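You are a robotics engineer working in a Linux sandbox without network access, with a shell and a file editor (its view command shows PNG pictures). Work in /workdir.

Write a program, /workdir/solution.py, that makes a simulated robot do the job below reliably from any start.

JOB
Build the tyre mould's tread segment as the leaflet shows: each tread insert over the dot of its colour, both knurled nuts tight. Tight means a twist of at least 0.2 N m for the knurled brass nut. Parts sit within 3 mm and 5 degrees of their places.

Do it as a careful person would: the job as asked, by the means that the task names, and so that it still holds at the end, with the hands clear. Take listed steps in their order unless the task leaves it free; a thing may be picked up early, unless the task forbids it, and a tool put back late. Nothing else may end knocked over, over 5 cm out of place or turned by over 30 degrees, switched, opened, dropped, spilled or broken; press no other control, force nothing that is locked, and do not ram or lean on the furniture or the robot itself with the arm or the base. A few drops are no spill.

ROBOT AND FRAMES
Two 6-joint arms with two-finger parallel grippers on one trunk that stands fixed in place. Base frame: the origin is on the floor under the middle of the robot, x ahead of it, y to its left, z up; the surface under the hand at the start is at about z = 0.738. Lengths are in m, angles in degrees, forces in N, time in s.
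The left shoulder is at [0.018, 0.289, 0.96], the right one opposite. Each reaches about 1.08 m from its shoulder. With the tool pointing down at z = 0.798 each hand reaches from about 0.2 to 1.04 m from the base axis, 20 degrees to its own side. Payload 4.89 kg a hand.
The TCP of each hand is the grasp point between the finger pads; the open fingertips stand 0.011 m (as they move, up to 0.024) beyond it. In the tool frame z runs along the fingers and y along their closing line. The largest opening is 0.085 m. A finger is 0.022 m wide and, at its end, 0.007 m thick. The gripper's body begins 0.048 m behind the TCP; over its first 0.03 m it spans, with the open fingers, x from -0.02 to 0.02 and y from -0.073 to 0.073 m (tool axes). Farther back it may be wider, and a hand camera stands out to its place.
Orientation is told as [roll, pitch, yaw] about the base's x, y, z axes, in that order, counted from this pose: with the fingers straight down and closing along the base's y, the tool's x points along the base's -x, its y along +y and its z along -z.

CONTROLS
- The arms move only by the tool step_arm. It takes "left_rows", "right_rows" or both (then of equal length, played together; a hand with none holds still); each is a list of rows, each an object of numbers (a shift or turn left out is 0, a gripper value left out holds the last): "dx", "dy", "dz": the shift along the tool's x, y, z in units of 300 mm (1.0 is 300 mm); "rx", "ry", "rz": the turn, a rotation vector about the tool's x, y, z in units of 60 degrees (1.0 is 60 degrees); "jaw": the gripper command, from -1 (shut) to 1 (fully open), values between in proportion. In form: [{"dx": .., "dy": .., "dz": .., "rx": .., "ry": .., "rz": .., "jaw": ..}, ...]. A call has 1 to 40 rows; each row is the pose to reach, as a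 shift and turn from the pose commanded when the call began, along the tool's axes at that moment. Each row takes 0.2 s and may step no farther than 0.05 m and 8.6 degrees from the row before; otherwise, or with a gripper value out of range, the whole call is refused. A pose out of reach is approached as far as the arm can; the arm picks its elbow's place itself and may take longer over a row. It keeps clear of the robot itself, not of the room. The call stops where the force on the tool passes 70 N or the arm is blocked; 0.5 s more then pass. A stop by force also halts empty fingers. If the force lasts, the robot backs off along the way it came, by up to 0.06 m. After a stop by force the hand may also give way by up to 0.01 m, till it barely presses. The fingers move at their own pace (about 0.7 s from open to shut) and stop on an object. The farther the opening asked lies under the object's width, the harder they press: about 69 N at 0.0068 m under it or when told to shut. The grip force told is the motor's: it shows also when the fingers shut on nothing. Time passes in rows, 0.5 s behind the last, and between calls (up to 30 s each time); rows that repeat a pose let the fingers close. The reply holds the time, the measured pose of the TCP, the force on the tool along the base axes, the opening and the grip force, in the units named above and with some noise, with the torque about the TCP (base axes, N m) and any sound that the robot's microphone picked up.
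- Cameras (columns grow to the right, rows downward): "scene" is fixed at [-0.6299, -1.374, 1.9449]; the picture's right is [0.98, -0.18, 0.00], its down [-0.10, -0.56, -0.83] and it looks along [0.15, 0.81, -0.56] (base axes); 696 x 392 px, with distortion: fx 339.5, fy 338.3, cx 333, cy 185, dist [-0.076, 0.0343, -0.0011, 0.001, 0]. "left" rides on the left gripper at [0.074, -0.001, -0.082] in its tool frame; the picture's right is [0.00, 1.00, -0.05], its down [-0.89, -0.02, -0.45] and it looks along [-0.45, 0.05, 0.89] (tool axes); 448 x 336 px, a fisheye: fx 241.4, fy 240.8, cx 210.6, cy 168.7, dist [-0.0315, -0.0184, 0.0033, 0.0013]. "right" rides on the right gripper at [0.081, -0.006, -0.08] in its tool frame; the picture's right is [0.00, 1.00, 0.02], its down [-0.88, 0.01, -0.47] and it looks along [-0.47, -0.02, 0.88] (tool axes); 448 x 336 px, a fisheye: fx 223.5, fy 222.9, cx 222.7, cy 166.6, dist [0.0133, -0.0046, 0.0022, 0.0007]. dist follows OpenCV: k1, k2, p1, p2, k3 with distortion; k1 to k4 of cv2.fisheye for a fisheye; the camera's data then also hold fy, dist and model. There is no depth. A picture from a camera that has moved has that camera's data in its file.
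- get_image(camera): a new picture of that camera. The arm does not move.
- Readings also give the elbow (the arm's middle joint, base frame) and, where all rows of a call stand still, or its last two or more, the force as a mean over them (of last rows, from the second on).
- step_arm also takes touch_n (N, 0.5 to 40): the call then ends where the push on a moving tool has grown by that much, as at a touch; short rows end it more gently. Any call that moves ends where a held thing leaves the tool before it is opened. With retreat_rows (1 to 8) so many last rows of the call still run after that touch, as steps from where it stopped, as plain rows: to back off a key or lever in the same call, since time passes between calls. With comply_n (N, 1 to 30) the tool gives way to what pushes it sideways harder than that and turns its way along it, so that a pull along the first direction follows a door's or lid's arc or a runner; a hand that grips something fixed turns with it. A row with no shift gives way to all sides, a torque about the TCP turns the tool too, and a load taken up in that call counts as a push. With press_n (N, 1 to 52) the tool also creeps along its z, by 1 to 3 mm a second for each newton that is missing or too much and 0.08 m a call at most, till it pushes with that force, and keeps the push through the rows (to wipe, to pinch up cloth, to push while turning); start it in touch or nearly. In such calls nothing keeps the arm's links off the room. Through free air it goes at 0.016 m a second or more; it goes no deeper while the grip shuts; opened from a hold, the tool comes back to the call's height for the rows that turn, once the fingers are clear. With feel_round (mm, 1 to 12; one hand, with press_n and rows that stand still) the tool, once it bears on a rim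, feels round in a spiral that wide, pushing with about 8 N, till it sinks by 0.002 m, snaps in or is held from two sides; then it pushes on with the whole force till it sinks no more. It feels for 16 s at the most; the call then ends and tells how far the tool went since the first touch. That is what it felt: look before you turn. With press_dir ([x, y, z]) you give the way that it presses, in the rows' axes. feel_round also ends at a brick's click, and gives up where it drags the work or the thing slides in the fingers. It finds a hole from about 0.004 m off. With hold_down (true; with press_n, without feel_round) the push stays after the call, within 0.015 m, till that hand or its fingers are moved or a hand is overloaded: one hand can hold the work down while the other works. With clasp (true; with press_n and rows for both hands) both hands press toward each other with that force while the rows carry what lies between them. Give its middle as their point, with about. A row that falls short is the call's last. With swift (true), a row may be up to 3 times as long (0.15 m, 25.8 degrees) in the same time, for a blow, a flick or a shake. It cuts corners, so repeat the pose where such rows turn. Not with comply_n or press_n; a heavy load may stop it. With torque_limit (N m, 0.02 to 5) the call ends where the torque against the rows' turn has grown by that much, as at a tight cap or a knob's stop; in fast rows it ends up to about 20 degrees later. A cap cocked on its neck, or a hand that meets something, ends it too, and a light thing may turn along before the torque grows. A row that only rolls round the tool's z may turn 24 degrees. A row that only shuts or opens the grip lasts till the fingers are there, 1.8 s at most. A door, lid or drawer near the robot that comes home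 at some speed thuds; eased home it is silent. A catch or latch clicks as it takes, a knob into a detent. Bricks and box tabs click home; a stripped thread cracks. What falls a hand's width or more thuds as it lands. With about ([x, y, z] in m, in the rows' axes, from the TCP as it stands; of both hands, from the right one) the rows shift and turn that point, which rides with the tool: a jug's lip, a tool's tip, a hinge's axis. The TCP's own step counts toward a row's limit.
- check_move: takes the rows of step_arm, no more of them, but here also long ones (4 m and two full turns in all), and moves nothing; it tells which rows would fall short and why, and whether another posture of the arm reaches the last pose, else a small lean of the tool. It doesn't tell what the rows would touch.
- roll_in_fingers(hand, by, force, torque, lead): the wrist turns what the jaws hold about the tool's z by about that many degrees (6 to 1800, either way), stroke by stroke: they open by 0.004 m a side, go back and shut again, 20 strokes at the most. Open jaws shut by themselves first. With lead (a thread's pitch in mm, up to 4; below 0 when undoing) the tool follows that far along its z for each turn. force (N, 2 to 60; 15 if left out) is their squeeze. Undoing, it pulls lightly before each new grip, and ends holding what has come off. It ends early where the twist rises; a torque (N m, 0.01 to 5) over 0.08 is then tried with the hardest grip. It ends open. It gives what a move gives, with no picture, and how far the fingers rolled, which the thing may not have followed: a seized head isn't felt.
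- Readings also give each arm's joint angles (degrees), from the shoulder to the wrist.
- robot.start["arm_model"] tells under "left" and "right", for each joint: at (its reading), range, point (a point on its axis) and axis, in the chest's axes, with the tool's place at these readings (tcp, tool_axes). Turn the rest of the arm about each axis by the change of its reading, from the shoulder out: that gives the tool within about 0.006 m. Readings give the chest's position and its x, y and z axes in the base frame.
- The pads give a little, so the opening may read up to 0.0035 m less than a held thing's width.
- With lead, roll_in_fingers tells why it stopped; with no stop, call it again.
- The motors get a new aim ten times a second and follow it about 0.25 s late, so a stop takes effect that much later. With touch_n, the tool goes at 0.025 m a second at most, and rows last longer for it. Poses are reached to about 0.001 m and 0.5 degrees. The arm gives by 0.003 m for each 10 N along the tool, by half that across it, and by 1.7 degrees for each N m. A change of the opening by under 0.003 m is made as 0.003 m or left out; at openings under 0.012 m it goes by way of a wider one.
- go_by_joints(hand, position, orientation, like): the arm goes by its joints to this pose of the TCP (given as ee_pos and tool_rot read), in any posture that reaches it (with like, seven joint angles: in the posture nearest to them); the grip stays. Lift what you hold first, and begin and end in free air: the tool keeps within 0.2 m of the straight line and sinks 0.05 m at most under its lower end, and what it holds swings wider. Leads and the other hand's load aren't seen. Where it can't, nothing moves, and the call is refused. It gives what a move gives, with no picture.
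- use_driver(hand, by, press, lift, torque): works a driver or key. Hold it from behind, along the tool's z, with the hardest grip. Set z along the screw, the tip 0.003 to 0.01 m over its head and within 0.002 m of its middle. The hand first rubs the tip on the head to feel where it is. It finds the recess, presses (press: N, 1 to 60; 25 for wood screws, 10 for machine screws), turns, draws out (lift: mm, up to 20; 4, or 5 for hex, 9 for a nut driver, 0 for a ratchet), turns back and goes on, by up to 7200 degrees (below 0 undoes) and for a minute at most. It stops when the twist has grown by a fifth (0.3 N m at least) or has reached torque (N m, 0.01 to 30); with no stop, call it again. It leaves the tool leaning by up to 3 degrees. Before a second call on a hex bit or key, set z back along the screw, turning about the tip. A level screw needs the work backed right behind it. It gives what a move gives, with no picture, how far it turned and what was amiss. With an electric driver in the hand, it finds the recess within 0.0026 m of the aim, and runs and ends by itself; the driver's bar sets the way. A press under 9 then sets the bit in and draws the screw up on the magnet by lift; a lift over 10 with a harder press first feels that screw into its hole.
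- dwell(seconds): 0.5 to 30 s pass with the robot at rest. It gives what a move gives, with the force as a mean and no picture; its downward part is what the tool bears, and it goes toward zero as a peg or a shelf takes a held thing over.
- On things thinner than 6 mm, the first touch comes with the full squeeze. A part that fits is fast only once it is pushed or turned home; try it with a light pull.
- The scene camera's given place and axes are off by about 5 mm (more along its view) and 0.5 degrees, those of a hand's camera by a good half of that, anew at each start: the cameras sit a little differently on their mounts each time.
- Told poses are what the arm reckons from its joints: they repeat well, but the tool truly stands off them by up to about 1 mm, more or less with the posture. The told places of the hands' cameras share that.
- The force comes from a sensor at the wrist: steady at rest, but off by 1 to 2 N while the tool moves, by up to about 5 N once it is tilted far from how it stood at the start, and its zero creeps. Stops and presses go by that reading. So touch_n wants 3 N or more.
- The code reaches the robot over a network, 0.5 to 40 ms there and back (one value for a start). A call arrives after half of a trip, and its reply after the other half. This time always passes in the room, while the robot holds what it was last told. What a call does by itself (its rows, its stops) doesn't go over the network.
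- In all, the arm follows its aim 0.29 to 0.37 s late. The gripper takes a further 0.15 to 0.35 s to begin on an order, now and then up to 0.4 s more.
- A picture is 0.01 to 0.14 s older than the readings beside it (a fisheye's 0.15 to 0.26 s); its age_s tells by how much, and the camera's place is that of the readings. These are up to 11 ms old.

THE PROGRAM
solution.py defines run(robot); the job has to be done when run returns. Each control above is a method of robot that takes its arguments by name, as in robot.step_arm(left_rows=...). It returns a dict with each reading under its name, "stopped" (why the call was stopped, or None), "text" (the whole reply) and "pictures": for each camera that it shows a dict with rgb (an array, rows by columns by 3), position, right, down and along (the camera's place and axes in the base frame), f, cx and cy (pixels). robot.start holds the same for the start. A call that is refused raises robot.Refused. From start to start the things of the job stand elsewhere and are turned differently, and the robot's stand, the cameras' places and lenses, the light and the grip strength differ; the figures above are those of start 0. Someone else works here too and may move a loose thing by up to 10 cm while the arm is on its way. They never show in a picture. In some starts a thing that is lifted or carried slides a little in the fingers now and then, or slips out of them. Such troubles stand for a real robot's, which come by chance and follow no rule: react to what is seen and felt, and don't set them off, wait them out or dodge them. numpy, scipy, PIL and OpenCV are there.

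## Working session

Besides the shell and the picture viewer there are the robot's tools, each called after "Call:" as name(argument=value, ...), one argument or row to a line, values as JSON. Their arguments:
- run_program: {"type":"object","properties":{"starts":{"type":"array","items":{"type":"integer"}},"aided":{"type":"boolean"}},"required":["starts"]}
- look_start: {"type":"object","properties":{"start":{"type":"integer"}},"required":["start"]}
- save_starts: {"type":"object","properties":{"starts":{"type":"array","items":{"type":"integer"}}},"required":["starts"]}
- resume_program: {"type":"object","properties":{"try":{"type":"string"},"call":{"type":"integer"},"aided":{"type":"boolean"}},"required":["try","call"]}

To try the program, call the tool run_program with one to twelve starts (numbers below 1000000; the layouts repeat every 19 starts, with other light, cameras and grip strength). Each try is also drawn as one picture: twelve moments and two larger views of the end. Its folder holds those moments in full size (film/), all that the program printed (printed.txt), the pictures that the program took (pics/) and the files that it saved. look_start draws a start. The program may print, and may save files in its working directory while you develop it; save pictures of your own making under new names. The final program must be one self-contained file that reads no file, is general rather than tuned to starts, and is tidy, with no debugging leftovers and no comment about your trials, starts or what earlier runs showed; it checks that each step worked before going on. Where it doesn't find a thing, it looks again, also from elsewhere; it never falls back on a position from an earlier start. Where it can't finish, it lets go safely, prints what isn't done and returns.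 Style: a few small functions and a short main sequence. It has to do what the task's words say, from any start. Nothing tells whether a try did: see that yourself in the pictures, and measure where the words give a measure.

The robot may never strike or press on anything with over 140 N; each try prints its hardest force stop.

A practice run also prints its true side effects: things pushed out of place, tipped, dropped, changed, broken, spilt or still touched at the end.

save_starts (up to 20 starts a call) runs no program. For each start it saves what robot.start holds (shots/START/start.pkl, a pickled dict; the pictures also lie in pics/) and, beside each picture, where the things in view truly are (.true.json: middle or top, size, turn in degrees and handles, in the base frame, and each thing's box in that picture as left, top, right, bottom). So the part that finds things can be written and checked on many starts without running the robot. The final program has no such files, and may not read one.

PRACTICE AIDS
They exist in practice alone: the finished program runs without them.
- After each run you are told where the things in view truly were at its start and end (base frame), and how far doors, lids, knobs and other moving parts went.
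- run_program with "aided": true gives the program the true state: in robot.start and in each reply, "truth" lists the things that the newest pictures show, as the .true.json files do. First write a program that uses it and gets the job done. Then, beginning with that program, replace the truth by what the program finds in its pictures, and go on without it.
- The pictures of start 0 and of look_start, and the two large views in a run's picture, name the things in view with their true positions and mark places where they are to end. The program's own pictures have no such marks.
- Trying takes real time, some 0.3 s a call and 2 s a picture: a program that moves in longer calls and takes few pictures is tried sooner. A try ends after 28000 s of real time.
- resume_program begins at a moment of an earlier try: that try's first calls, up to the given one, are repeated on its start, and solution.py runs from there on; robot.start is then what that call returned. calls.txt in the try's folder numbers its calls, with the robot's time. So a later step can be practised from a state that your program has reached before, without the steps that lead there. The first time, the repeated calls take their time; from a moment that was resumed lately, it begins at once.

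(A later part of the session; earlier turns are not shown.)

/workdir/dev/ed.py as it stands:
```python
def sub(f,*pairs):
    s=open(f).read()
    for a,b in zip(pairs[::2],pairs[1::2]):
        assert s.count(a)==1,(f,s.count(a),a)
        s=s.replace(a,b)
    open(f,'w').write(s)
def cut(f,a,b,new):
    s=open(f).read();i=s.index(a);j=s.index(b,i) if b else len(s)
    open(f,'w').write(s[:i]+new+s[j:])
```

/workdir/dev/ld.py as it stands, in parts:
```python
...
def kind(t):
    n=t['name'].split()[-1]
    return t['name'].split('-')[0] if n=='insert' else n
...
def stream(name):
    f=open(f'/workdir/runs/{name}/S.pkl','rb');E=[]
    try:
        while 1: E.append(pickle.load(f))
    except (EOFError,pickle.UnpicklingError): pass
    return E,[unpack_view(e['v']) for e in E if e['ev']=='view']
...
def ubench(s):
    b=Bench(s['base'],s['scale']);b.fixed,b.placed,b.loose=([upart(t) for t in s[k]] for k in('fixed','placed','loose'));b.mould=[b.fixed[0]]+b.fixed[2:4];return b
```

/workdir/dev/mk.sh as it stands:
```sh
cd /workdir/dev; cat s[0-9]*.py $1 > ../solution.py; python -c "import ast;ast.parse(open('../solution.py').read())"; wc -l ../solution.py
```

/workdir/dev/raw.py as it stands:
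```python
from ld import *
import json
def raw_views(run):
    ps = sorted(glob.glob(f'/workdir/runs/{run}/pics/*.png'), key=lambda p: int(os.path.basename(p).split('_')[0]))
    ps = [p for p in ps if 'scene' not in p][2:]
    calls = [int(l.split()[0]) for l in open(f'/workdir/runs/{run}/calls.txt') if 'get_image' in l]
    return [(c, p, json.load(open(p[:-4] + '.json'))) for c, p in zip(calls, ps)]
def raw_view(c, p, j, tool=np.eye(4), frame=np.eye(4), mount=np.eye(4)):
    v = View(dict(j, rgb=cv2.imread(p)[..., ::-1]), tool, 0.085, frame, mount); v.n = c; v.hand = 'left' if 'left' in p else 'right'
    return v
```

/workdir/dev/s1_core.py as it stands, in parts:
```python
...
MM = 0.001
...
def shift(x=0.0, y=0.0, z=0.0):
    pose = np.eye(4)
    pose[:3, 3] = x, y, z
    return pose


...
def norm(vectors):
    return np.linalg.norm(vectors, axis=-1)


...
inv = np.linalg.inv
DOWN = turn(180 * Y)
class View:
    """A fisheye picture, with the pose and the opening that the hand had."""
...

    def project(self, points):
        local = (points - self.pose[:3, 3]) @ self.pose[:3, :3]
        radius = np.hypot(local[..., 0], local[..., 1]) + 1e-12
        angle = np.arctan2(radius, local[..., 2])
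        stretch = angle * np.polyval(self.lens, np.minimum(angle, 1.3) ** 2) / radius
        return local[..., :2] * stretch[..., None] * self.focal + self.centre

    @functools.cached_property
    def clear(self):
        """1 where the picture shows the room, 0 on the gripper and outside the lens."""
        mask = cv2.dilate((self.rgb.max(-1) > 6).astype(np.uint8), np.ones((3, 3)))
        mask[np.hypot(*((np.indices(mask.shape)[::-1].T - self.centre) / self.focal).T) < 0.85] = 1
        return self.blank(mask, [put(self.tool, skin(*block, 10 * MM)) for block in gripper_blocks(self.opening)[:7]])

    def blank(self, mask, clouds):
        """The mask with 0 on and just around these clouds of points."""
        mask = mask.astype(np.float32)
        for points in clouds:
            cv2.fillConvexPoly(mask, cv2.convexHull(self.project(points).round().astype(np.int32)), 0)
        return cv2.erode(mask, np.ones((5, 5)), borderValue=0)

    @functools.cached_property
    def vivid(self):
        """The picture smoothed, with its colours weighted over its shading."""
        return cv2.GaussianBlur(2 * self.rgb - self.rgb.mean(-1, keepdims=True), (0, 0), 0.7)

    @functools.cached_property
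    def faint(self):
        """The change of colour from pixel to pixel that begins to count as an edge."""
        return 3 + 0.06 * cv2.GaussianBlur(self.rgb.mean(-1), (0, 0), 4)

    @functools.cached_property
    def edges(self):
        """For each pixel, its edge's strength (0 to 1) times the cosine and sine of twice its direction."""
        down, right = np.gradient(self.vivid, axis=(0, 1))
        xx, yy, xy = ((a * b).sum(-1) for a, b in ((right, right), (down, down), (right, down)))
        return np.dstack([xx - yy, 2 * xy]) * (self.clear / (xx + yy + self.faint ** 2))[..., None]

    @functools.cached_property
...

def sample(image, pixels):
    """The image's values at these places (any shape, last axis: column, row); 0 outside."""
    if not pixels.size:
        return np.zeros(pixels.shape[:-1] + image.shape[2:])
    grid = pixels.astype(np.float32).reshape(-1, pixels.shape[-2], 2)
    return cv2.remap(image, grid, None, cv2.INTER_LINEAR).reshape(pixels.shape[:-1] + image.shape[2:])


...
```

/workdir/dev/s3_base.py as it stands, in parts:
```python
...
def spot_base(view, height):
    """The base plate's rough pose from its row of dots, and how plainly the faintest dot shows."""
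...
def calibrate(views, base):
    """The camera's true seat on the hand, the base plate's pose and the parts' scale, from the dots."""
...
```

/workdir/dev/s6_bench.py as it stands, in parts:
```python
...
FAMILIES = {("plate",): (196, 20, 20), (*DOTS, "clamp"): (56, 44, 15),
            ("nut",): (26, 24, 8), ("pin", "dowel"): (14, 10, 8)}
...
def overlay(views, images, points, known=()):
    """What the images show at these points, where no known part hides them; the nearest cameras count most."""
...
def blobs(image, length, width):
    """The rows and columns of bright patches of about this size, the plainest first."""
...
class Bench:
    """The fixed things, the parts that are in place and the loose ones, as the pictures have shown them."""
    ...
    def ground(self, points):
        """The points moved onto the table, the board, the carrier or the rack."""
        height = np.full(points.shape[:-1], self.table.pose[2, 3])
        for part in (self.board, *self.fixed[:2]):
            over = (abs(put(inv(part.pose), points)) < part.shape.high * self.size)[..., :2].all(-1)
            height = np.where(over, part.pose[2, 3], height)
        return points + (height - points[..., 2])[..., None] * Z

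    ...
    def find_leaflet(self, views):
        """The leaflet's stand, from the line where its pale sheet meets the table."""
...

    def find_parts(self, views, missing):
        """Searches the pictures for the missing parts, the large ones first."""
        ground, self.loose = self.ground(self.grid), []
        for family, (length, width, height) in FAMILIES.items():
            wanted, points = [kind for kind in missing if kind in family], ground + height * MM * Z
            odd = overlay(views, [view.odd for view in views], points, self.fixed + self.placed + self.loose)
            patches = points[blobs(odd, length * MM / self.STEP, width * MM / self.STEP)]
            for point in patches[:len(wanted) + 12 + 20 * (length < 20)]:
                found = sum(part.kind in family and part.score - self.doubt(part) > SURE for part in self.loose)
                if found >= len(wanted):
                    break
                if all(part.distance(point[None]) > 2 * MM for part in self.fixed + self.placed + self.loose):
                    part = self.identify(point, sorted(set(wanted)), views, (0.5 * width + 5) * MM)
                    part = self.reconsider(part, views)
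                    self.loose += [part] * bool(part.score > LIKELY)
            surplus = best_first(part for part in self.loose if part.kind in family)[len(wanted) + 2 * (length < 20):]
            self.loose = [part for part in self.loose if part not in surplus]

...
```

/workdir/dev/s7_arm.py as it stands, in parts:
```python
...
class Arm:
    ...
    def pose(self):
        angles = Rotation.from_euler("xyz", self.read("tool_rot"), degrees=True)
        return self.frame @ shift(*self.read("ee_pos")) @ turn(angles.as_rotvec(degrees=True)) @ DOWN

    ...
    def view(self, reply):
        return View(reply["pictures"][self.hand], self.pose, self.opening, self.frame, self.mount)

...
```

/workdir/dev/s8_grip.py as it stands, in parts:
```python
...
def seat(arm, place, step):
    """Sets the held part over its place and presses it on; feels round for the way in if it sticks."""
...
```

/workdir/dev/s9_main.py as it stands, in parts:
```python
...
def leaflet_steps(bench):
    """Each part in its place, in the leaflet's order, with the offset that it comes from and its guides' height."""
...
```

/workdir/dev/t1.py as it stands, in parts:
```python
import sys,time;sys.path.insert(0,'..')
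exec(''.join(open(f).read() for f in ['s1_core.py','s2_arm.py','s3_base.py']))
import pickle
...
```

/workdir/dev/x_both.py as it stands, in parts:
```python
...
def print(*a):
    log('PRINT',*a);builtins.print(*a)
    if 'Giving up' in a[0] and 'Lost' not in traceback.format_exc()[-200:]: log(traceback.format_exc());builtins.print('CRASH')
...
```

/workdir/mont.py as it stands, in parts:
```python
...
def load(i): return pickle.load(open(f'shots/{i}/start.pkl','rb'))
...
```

View /tmp/a.png

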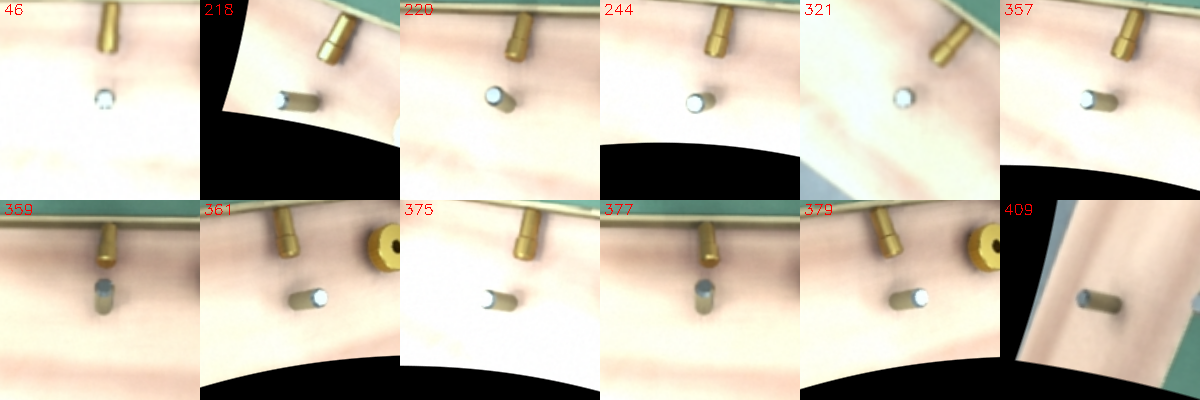

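Call:
save_starts(
  starts=[3000],
)

```text
shots/3000: start.pkl, pics/000_scene.true.json, pics/000_right.true.json, pics/000_left.true.json
```

```bash
cd /workdir/dev; cat t50.py; cat >> raw.py <<'EOF'
def rebuild(run, start):
    S = pickle.load(open(f'/workdir/shots/{start}/start.pkl', 'rb')); seat = {}
    for h in ('left', 'right'):
        seat[h] = inv(View(S['pictures'][h], np.eye(4), 0.085, np.eye(4), np.eye(4)).told) @ shift(*S[h + '_ee_pos']) @ DOWN
    V = [raw_view(*r) for r in raw_views(run)]
    for v in V: v.tool = v.told @ seat[v.hand]
    base = max((spot_base(v, S['chest position'][2] - 0.194) for v in V[:1]), key=lambda f: f[0])[1]; B = None
    for h in ('left', 'right'):
        mount, b, s = calibrate([v for v in V if v.hand == h][:9], base if B is None else B.base)
        if B is None: B = Bench(b, s); B.fixed.append(B.find_leaflet(V[:9]))
        for v in V:
            if v.hand == h: v.pose = B.base @ inv(b) @ v.told @ mount
    return B, V
EOF
cat > t56.py <<'EOF'
from raw import *
B, V = rebuild('028_start3000', 3000)
print(B.base[:3, 3], B.scale, ' '.join(f"{v.n}{v.hand[0]}" for v in V if v.told[2, 3] > 0.972 or v.n in (550, 614, 672, 734, 760)))
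EOF
python t56.py
```

```text
from ld import *
name=sys.argv[1]
E,V=stream(name)
e=[e for e in E if e['ev']=='survey'][0]
b=ubench(e['state']);vs=[V[i] for i in e['views']];t0=time.time();b.find_parts(vs,e['missing'])
T=[]
for v in vs[::-1]:
    for t in v.truth:
        if kind(t) in e['missing'] and all(norm(np.subtract(t['centre'],u['centre']))>.005 for u in T): T.append(t)
ok=lambda p,t:p.kind==kind(t) and norm(t['centre']-p.middle)<.007
print(name,f'{time.time()-t0:.0f}s',len(T),'missed',[kind(t) for t in T if not any(ok(p,t) for p in b.loose)],'false',[f'{p.kind}{p.score*100:.0f}' for p in b.loose if not any(ok(p,t) for t in T)],'tilt',[p.kind for p in b.loose for t in T if ok(p,t) and p.kind!='dowel' and abs((t.get('tilt') or 0)-np.degrees(np.arccos(p.pose[2,2]*.9999)))>15])
[0.77 0.01 0.77] 0.9356133052897794 3l 17l 19l 32r 36r 38r 40r 42r 44r 46r 48r 50r 54r 56r 58r 61l 63l 65l 67l 69l 71l 73l 75l 77l 79l 315r 317r 319r 321r 323r 325r 329r 331r 333r 336l 338l 340l 342l 344l 346l 348l 350l 352l 354l 538r 540r 542r 544r 546r 548r 550r 552r 554r 556r 559l 561l 563l 565l 567l 569l 571l 573l 575l 577l 602r 604r 606r 608r 610r 612r 614r 616r 618r 620r 623l 625l 627l 629l 631l 633l 635l 637l 639l 641l 660r 662r 664r 666r 668r 670r 672r 674r 676r 678r 681l 683l 685l 687l 689l 691l 693l 695l 697l 699l 701l 703l 705l 707l 709l 711l 713l 715l 717l 719l 722r 724r 726r 728r 730r 732r 734r 736r 738r 740r 748r 750r 752r 754r 756r 758r 760r 762r 764r 766r 770l 772l 774l 776l 778l 780l 782l 784l 786l 788l
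```

```bash
cd /workdir/dev; cat > t56.py <<'EOF'
from raw import *
B, V = rebuild('028_start3000', 3000)
steps = leaflet_steps(B); d = np.array([0.62, -0.229, 0.756])
ident = Bench.identify
def spy(s, point, kinds, *a, **k):
    p = ident(s, point, kinds, *a, **k)
    if 'dowel' in kinds: LOG.append(f"{'*' * bool(norm((point - d)[:2]) < 0.015)}({point[0]:.2f},{point[1]:.2f}){p.score:.2f}")
    return p
Bench.identify = spy
for a, b, done in [((30, 79, 0), (538, 577, 12), (602, 641, 12), (660, 699, 12), (701, 740, 12), (748, 788, 12))[int(i)] for i in sys.argv[1:]]:
    vs = [v for v in V if a <= v.n <= b]; LOG = []
    B.placed = [s.part for s in steps[:done]]
    B.find_parts(vs, [s.part.kind for s in steps[done:]])
    print(a, ' '.join(f"{'*' * bool(norm((p.middle - d)[:2]) < 0.02)}{p.kind}{p.score*100:.0f}" for p in B.loose), '|', len(LOG), [l for l in LOG if l[0] == '*'],
          'direct %.2f' % ident(B, d, ['dowel'], vs, 0.01).score, [(p.middle, p.pose[2, 2].round(2)) for p in B.loose if p.kind == 'dowel' and done])
EOF
python t56.py 0 1 2 & python t56.py 3 4 5; wait
```

```text
660 plate70 plate73 clamp76 clamp77 nut72 nut70 | 38 [] direct 0.45 []
701 plate74 plate76 clamp78 clamp78 nut73 nut69 | 38 [] direct 0.55 []
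748 plate69 plate70 clamp76 clamp77 nut70 nut68 dowel26 | 37 [] direct 0.42 [(array([ 0.93, -0.2 ,  0.76]), np.float64(0.17))]
30 plate71 plate72 clamp77 green59 blue53 clamp79 yellow50 white58 red48 nut67 nut69 pin58 pin68 pin69 dowel29 dowel50 dowel52 dowel57 | 49 [] direct 0.47 []
538 plate72 plate75 clamp78 clamp79 nut73 nut69 dowel30 dowel32 | 40 [] direct 0.50 [(array([ 0.92, -0.17,  0.77]), np.float64(1.0)), (array([ 0.93, -0.18,  0.76]), np.float64(0.0))]
602 plate69 plate72 clamp77 clamp77 nut71 nut70 dowel27 | 37 [] direct 0.49 [(array([ 0.93, -0.2 ,  0.76]), np.float64(0.17))]
```

```bash
cd /workdir/dev; cat > t57.py <<'EOF'
from raw import *
def speck(v, k, s):
    near, around = (np.log(im + 15.0) for im in (cv2.GaussianBlur(v.rgb, (0, 0), 0.8), cv2.medianBlur(v.rgb.astype(np.uint8), k)))
    d = (near - around).astype(np.float32); u = norm(4.5 * d - 3.5 * d.mean(-1, keepdims=True))
    return u ** 2 / (u ** 2 + s ** 2)
def ranks(B, vs, T):
    pts = B.ground(B.grid) + 8 * MM * Z; known = B.fixed + B.placed + B.loose; out = []
    for ims in ([v.odd for v in vs], [speck(v, 21, 0.7) for v in vs], [speck(v, 31, 0.7) for v in vs], [speck(v, 31, 0.4) for v in vs]):
        P = pts[blobs(overlay(vs, ims, pts, known), 7, 5)]
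        out.append([int(np.argmax(m)) if m.any() else 99 for m in (norm((P - t)[:, :2]) < 0.012 for t in T)])
    return out
del FAMILIES[('pin', 'dowel')]
if sys.argv[1] == '3000':
    B, V = rebuild('028_start3000', 3000); steps = leaflet_steps(B)
    for a, b, done in ((30, 79, 0), (538, 577, 12), (602, 641, 12), (660, 699, 12)):
        vs = [v for v in V if a <= v.n <= b]; B.placed = [s.part for s in steps[:done]]; B.find_parts(vs, [s.part.kind for s in steps[done:]])
        print(a, ranks(B, vs, [np.array([0.62, -0.229, 0.756])]))
else:
    E, V = stream(sys.argv[1]); e = [e for e in E if e['ev'] == 'survey'][0]
    B = ubench(e['state']); vs = [V[i] for i in e['views']]; B.find_parts(vs, e['missing']); T = []
    for v in vs[::-1]:
        for t in v.truth:
            if kind(t) in ('pin', 'dowel') and all(norm(t['centre'] - u) > .005 for u in T): T.append(np.array(t['centre']))
    print(sys.argv[1][9:], [sorted(r)[-2:] for r in ranks(B, vs, T)])
EOF
(echo 3000; cd ../runs; ls -d 016_* 017_*) | xargs -P2 -n1 python t57.py
```

```text
100 [[10, 15], [14, 15], [15, 17], [9, 16]]
30 [[99], [5], [6], [4]]
538 [[99], [0], [0], [0]]
602 [[386], [0], [3], [0]]
660 [[99], [0], [0], [0]]
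101 [[7, 14], [10, 11], [18, 20], [8, 9]]
102 [[8, 9], [7, 9], [9, 13], [8, 9]]
103 [[7, 15], [13, 15], [15, 20], [9, 23]]
104 [[8, 12], [11, 14], [12, 99], [8, 17]]
105 [[6, 9], [8, 9], [14, 16], [11, 13]]
106 [[6, 7], [13, 15], [12, 14], [11, 13]]
107 [[11, 13], [12, 15], [21, 23], [19, 20]]
108 [[9, 10], [11, 13], [15, 16], [9, 10]]
110 [[6, 15], [12, 14], [12, 15], [6, 16]]
109 [[7, 9], [11, 12], [17, 21], [7, 12]]
112 [[9, 16], [13, 18], [20, 31], [36, 50]]
114 [[11, 12], [10, 14], [20, 25], [12, 16]]
115 [[6, 9], [7, 11], [7, 19], [7, 15]]
116 [[11, 17], [13, 15], [18, 20], [14, 19]]
117 [[6, 8], [6, 9], [10, 11], [6, 10]]
118 [[8, 11], [7, 14], [11, 21], [12, 13]]
130 [[13, 18], [14, 16], [24, 25], [15, 17]]
131 [[12, 38], [18, 19], [33, 37], [47, 51]]
132 [[12, 15], [9, 11], [10, 14], [8, 12]]
```

```bash
cd /workdir/dev; mkdir -p bak6; cp s[0-9]_*.py bak6/; (cd ../runs; ls -d 016_* 017_*) | xargs -P2 -n1 python t50.py | sort > /tmp/before.txt; python - <<'EOF'
from ed import *
cut('s1_core.py', '    @functools.cached_property\n    def odd', 'def sample(', '''    @functools.cached_property
    def odd(self):
        """How unlike both the wooden top and the green felt each pixel is (0 to 1)."""
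        rgb = cv2.GaussianBlur(self.rgb, (0, 0), 0.8)
        logs, (r, g, b) = hues(rgb), np.log(rgb[self.clear > 0] + 15).T
        grounds = [logs[self.clear > 0][shown] for shown in ((r > g) & (r > b + 0.2), (g > r + 0.1) & (g > b - 0.1))]
        unlike = np.min([norm(logs - np.median(ground, 0)) for ground in grounds if len(ground)]
                        + [0 * self.clear + 9], 0)
        return unlike ** 2 / (unlike ** 2 + 0.7 ** 2)

    def striking(self, radius):
        """How unlike its surroundings within this radius each pixel is (0 to 1); this holds in glare too."""
        around = cv2.medianBlur(self.rgb.astype(np.uint8), 2 * radius + 1).astype(np.float32)
        unlike = norm(hues(cv2.GaussianBlur(self.rgb, (0, 0), 0.8)) - hues(around))
        return unlike ** 2 / (unlike ** 2 + 0.7 ** 2)


def hues(rgb):
    """The logarithms of the colours, with their hue weighted over their brightness."""
    logs = np.log(rgb + 15)
    return 4.5 * logs - 3.5 * logs.mean(-1, keepdims=True)


''')
cut('s6_bench.py', '    def find_parts', '                found = sum(', '''    def patches(self, views, length, width, height, count):
        """Places that may hold a thing of this size: those unlike the ground, then those unlike their surroundings."""
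        points = self.ground(self.grid) + height * MM * Z
        for images in ((view.odd for view in views), (view.striking(width) for view in views)):
            shown = overlay(views, images, points, self.fixed + self.placed + self.loose)
            yield from points[blobs(shown, length * MM / self.STEP, width * MM / self.STEP)][:count]

    def find_parts(self, views, missing):
        """Searches the pictures for the missing parts, the large ones first."""
        self.loose = []
        for family, (length, width, height) in FAMILIES.items():
            wanted = [kind for kind in missing if kind in family]
            for point in self.patches(views, length, width, height, len(wanted) + 12 + 20 * (length < 20)):
''')
EOF
cat /tmp/before.txt | cut -c10-
```

```text
100 46s 18 missed [] false ['nut71', 'dowel25'] tilt []
101 55s 18 missed [] false ['nut86'] tilt []
102 31s 19 missed [] false [] tilt []
103 61s 18 missed ['pin'] false ['nut86', 'dowel53'] tilt []
104 43s 17 missed [] false ['nut84', 'nut81', 'dowel29', 'dowel28'] tilt []
105 38s 18 missed [] false ['nut87', 'dowel30'] tilt []
106 39s 19 missed [] false [] tilt []
107 45s 18 missed [] false ['nut73', 'dowel29'] tilt []
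108 31s 17 missed [] false ['nut86', 'nut79'] tilt []
109 43s 18 missed [] false ['nut63'] tilt []
110 33s 19 missed [] false ['dowel26'] tilt []
112 47s 19 missed [] false ['pin28'] tilt []
114 49s 19 missed [] false ['dowel28', 'dowel27'] tilt []
115 47s 18 missed ['pin'] false ['nut41', 'dowel45'] tilt []
116 46s 18 missed [] false ['nut74', 'dowel25'] tilt []
117 62s 17 missed [] false ['nut76', 'nut74'] tilt []
118 55s 18 missed [] false ['nut77'] tilt []
130 47s 18 missed [] false ['nut87'] tilt []
131 46s 19 missed [] false [] tilt []
132 25s 18 missed [] false ['nut75'] tilt []
```

```bash
cd /workdir/dev; (cd ../runs; ls -d 016_* 017_*) | xargs -P2 -n1 python t50.py | sort | cut -c10-
```

```text
100 37s 18 missed [] false ['nut71', 'dowel25'] tilt []
101 58s 18 missed [] false ['nut86'] tilt []
102 24s 19 missed [] false [] tilt []
103 93s 18 missed ['pin'] false ['nut86', 'dowel53'] tilt []
104 78s 17 missed [] false ['nut84', 'nut81', 'dowel29', 'dowel28'] tilt []
105 33s 18 missed [] false ['nut87', 'dowel30'] tilt []
106 34s 19 missed [] false [] tilt []
107 37s 18 missed [] false ['nut73', 'dowel29'] tilt []
108 26s 17 missed [] false ['nut86', 'nut79'] tilt []
109 37s 18 missed [] false ['nut63'] tilt []
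110 29s 19 missed [] false ['dowel26'] tilt []
112 60s 19 missed [] false ['pin28', 'dowel28'] tilt []
114 64s 19 missed [] false ['dowel28', 'dowel27'] tilt []
115 45s 18 missed ['pin'] false ['nut41', 'dowel45'] tilt []
116 40s 18 missed [] false ['nut74', 'dowel25'] tilt []
117 68s 17 missed [] false ['nut76', 'nut74'] tilt []
118 50s 18 missed [] false ['nut77'] tilt []
130 42s 18 missed [] false ['nut87'] tilt []
131 61s 19 missed [] false ['dowel25'] tilt []
132 27s 18 missed [] false ['nut75'] tilt []
```

```bash
cd /workdir/dev; python t56.py 0 1 2 | cut -c1-230 & python t56.py 3 4 5 | cut -c1-230; wait
```

```text
660 plate70 plate73 clamp76 clamp77 nut72 nut70 *dowel45 | 40 ['*(0.62,-0.23)0.45', '*(0.62,-0.23)0.45'] direct 0.08 [(array([ 0.62, -0.23,  0.76]), np.float64(1.0))]
701 plate74 plate76 clamp78 clamp78 nut73 nut69 *dowel55 | 40 ['*(0.62,-0.23)0.55', '*(0.62,-0.23)0.55'] direct 0.11 [(array([ 0.62, -0.23,  0.76]), np.float64(1.0))]
748 plate69 plate70 clamp76 clamp77 nut70 nut68 dowel26 *dowel42 | 39 ['*(0.62,-0.23)0.42', '*(0.62,-0.23)0.42'] direct 0.06 [(array([ 0.93, -0.2 ,  0.76]), np.float64(0.17)), (array([ 0.62, -0.23,  0.76]), np.float64(1.0))]
30 plate71 plate72 clamp77 green59 blue53 clamp79 yellow50 white58 red48 nut67 nut69 pin58 pin68 pin69 dowel50 dowel52 dowel57 pin48 *dowel47 dowel29 dowel33 | 88 ['*(0.62,-0.23)0.47', '*(0.62,-0.23)0.47'] direct 0.09 []
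538 plate72 plate75 clamp78 clamp79 nut73 nut69 dowel30 dowel32 *dowel50 | 42 ['*(0.62,-0.23)0.50', '*(0.62,-0.23)0.50'] direct 0.07 [(array([ 0.92, -0.17,  0.77]), np.float64(1.0)), (array([ 0.93, -0.18,  0.76]), np.float64(0.0))
602 plate69 plate72 clamp77 clamp77 nut71 nut70 dowel27 *dowel49 | 39 ['*(0.62,-0.23)0.49', '*(0.62,-0.23)0.49'] direct 0.09 [(array([ 0.93, -0.2 ,  0.76]), np.float64(0.17)), (array([ 0.62, -0.23,  0.76]), np.float64(1.0))]
```

```bash
cd /workdir/dev; bash mk.sh; cp ../solution.py final_029.py; md5sum ../solution.py; awk 'length > 120 {print FNR": "length}' ../solution.py; grep -n -E "open\(|pickle|truth|import os" ../solution.py
```

```text
1337 ../solution.py
ef18944a69a290eaa6bc1601e2acd776  ../solution.py
```

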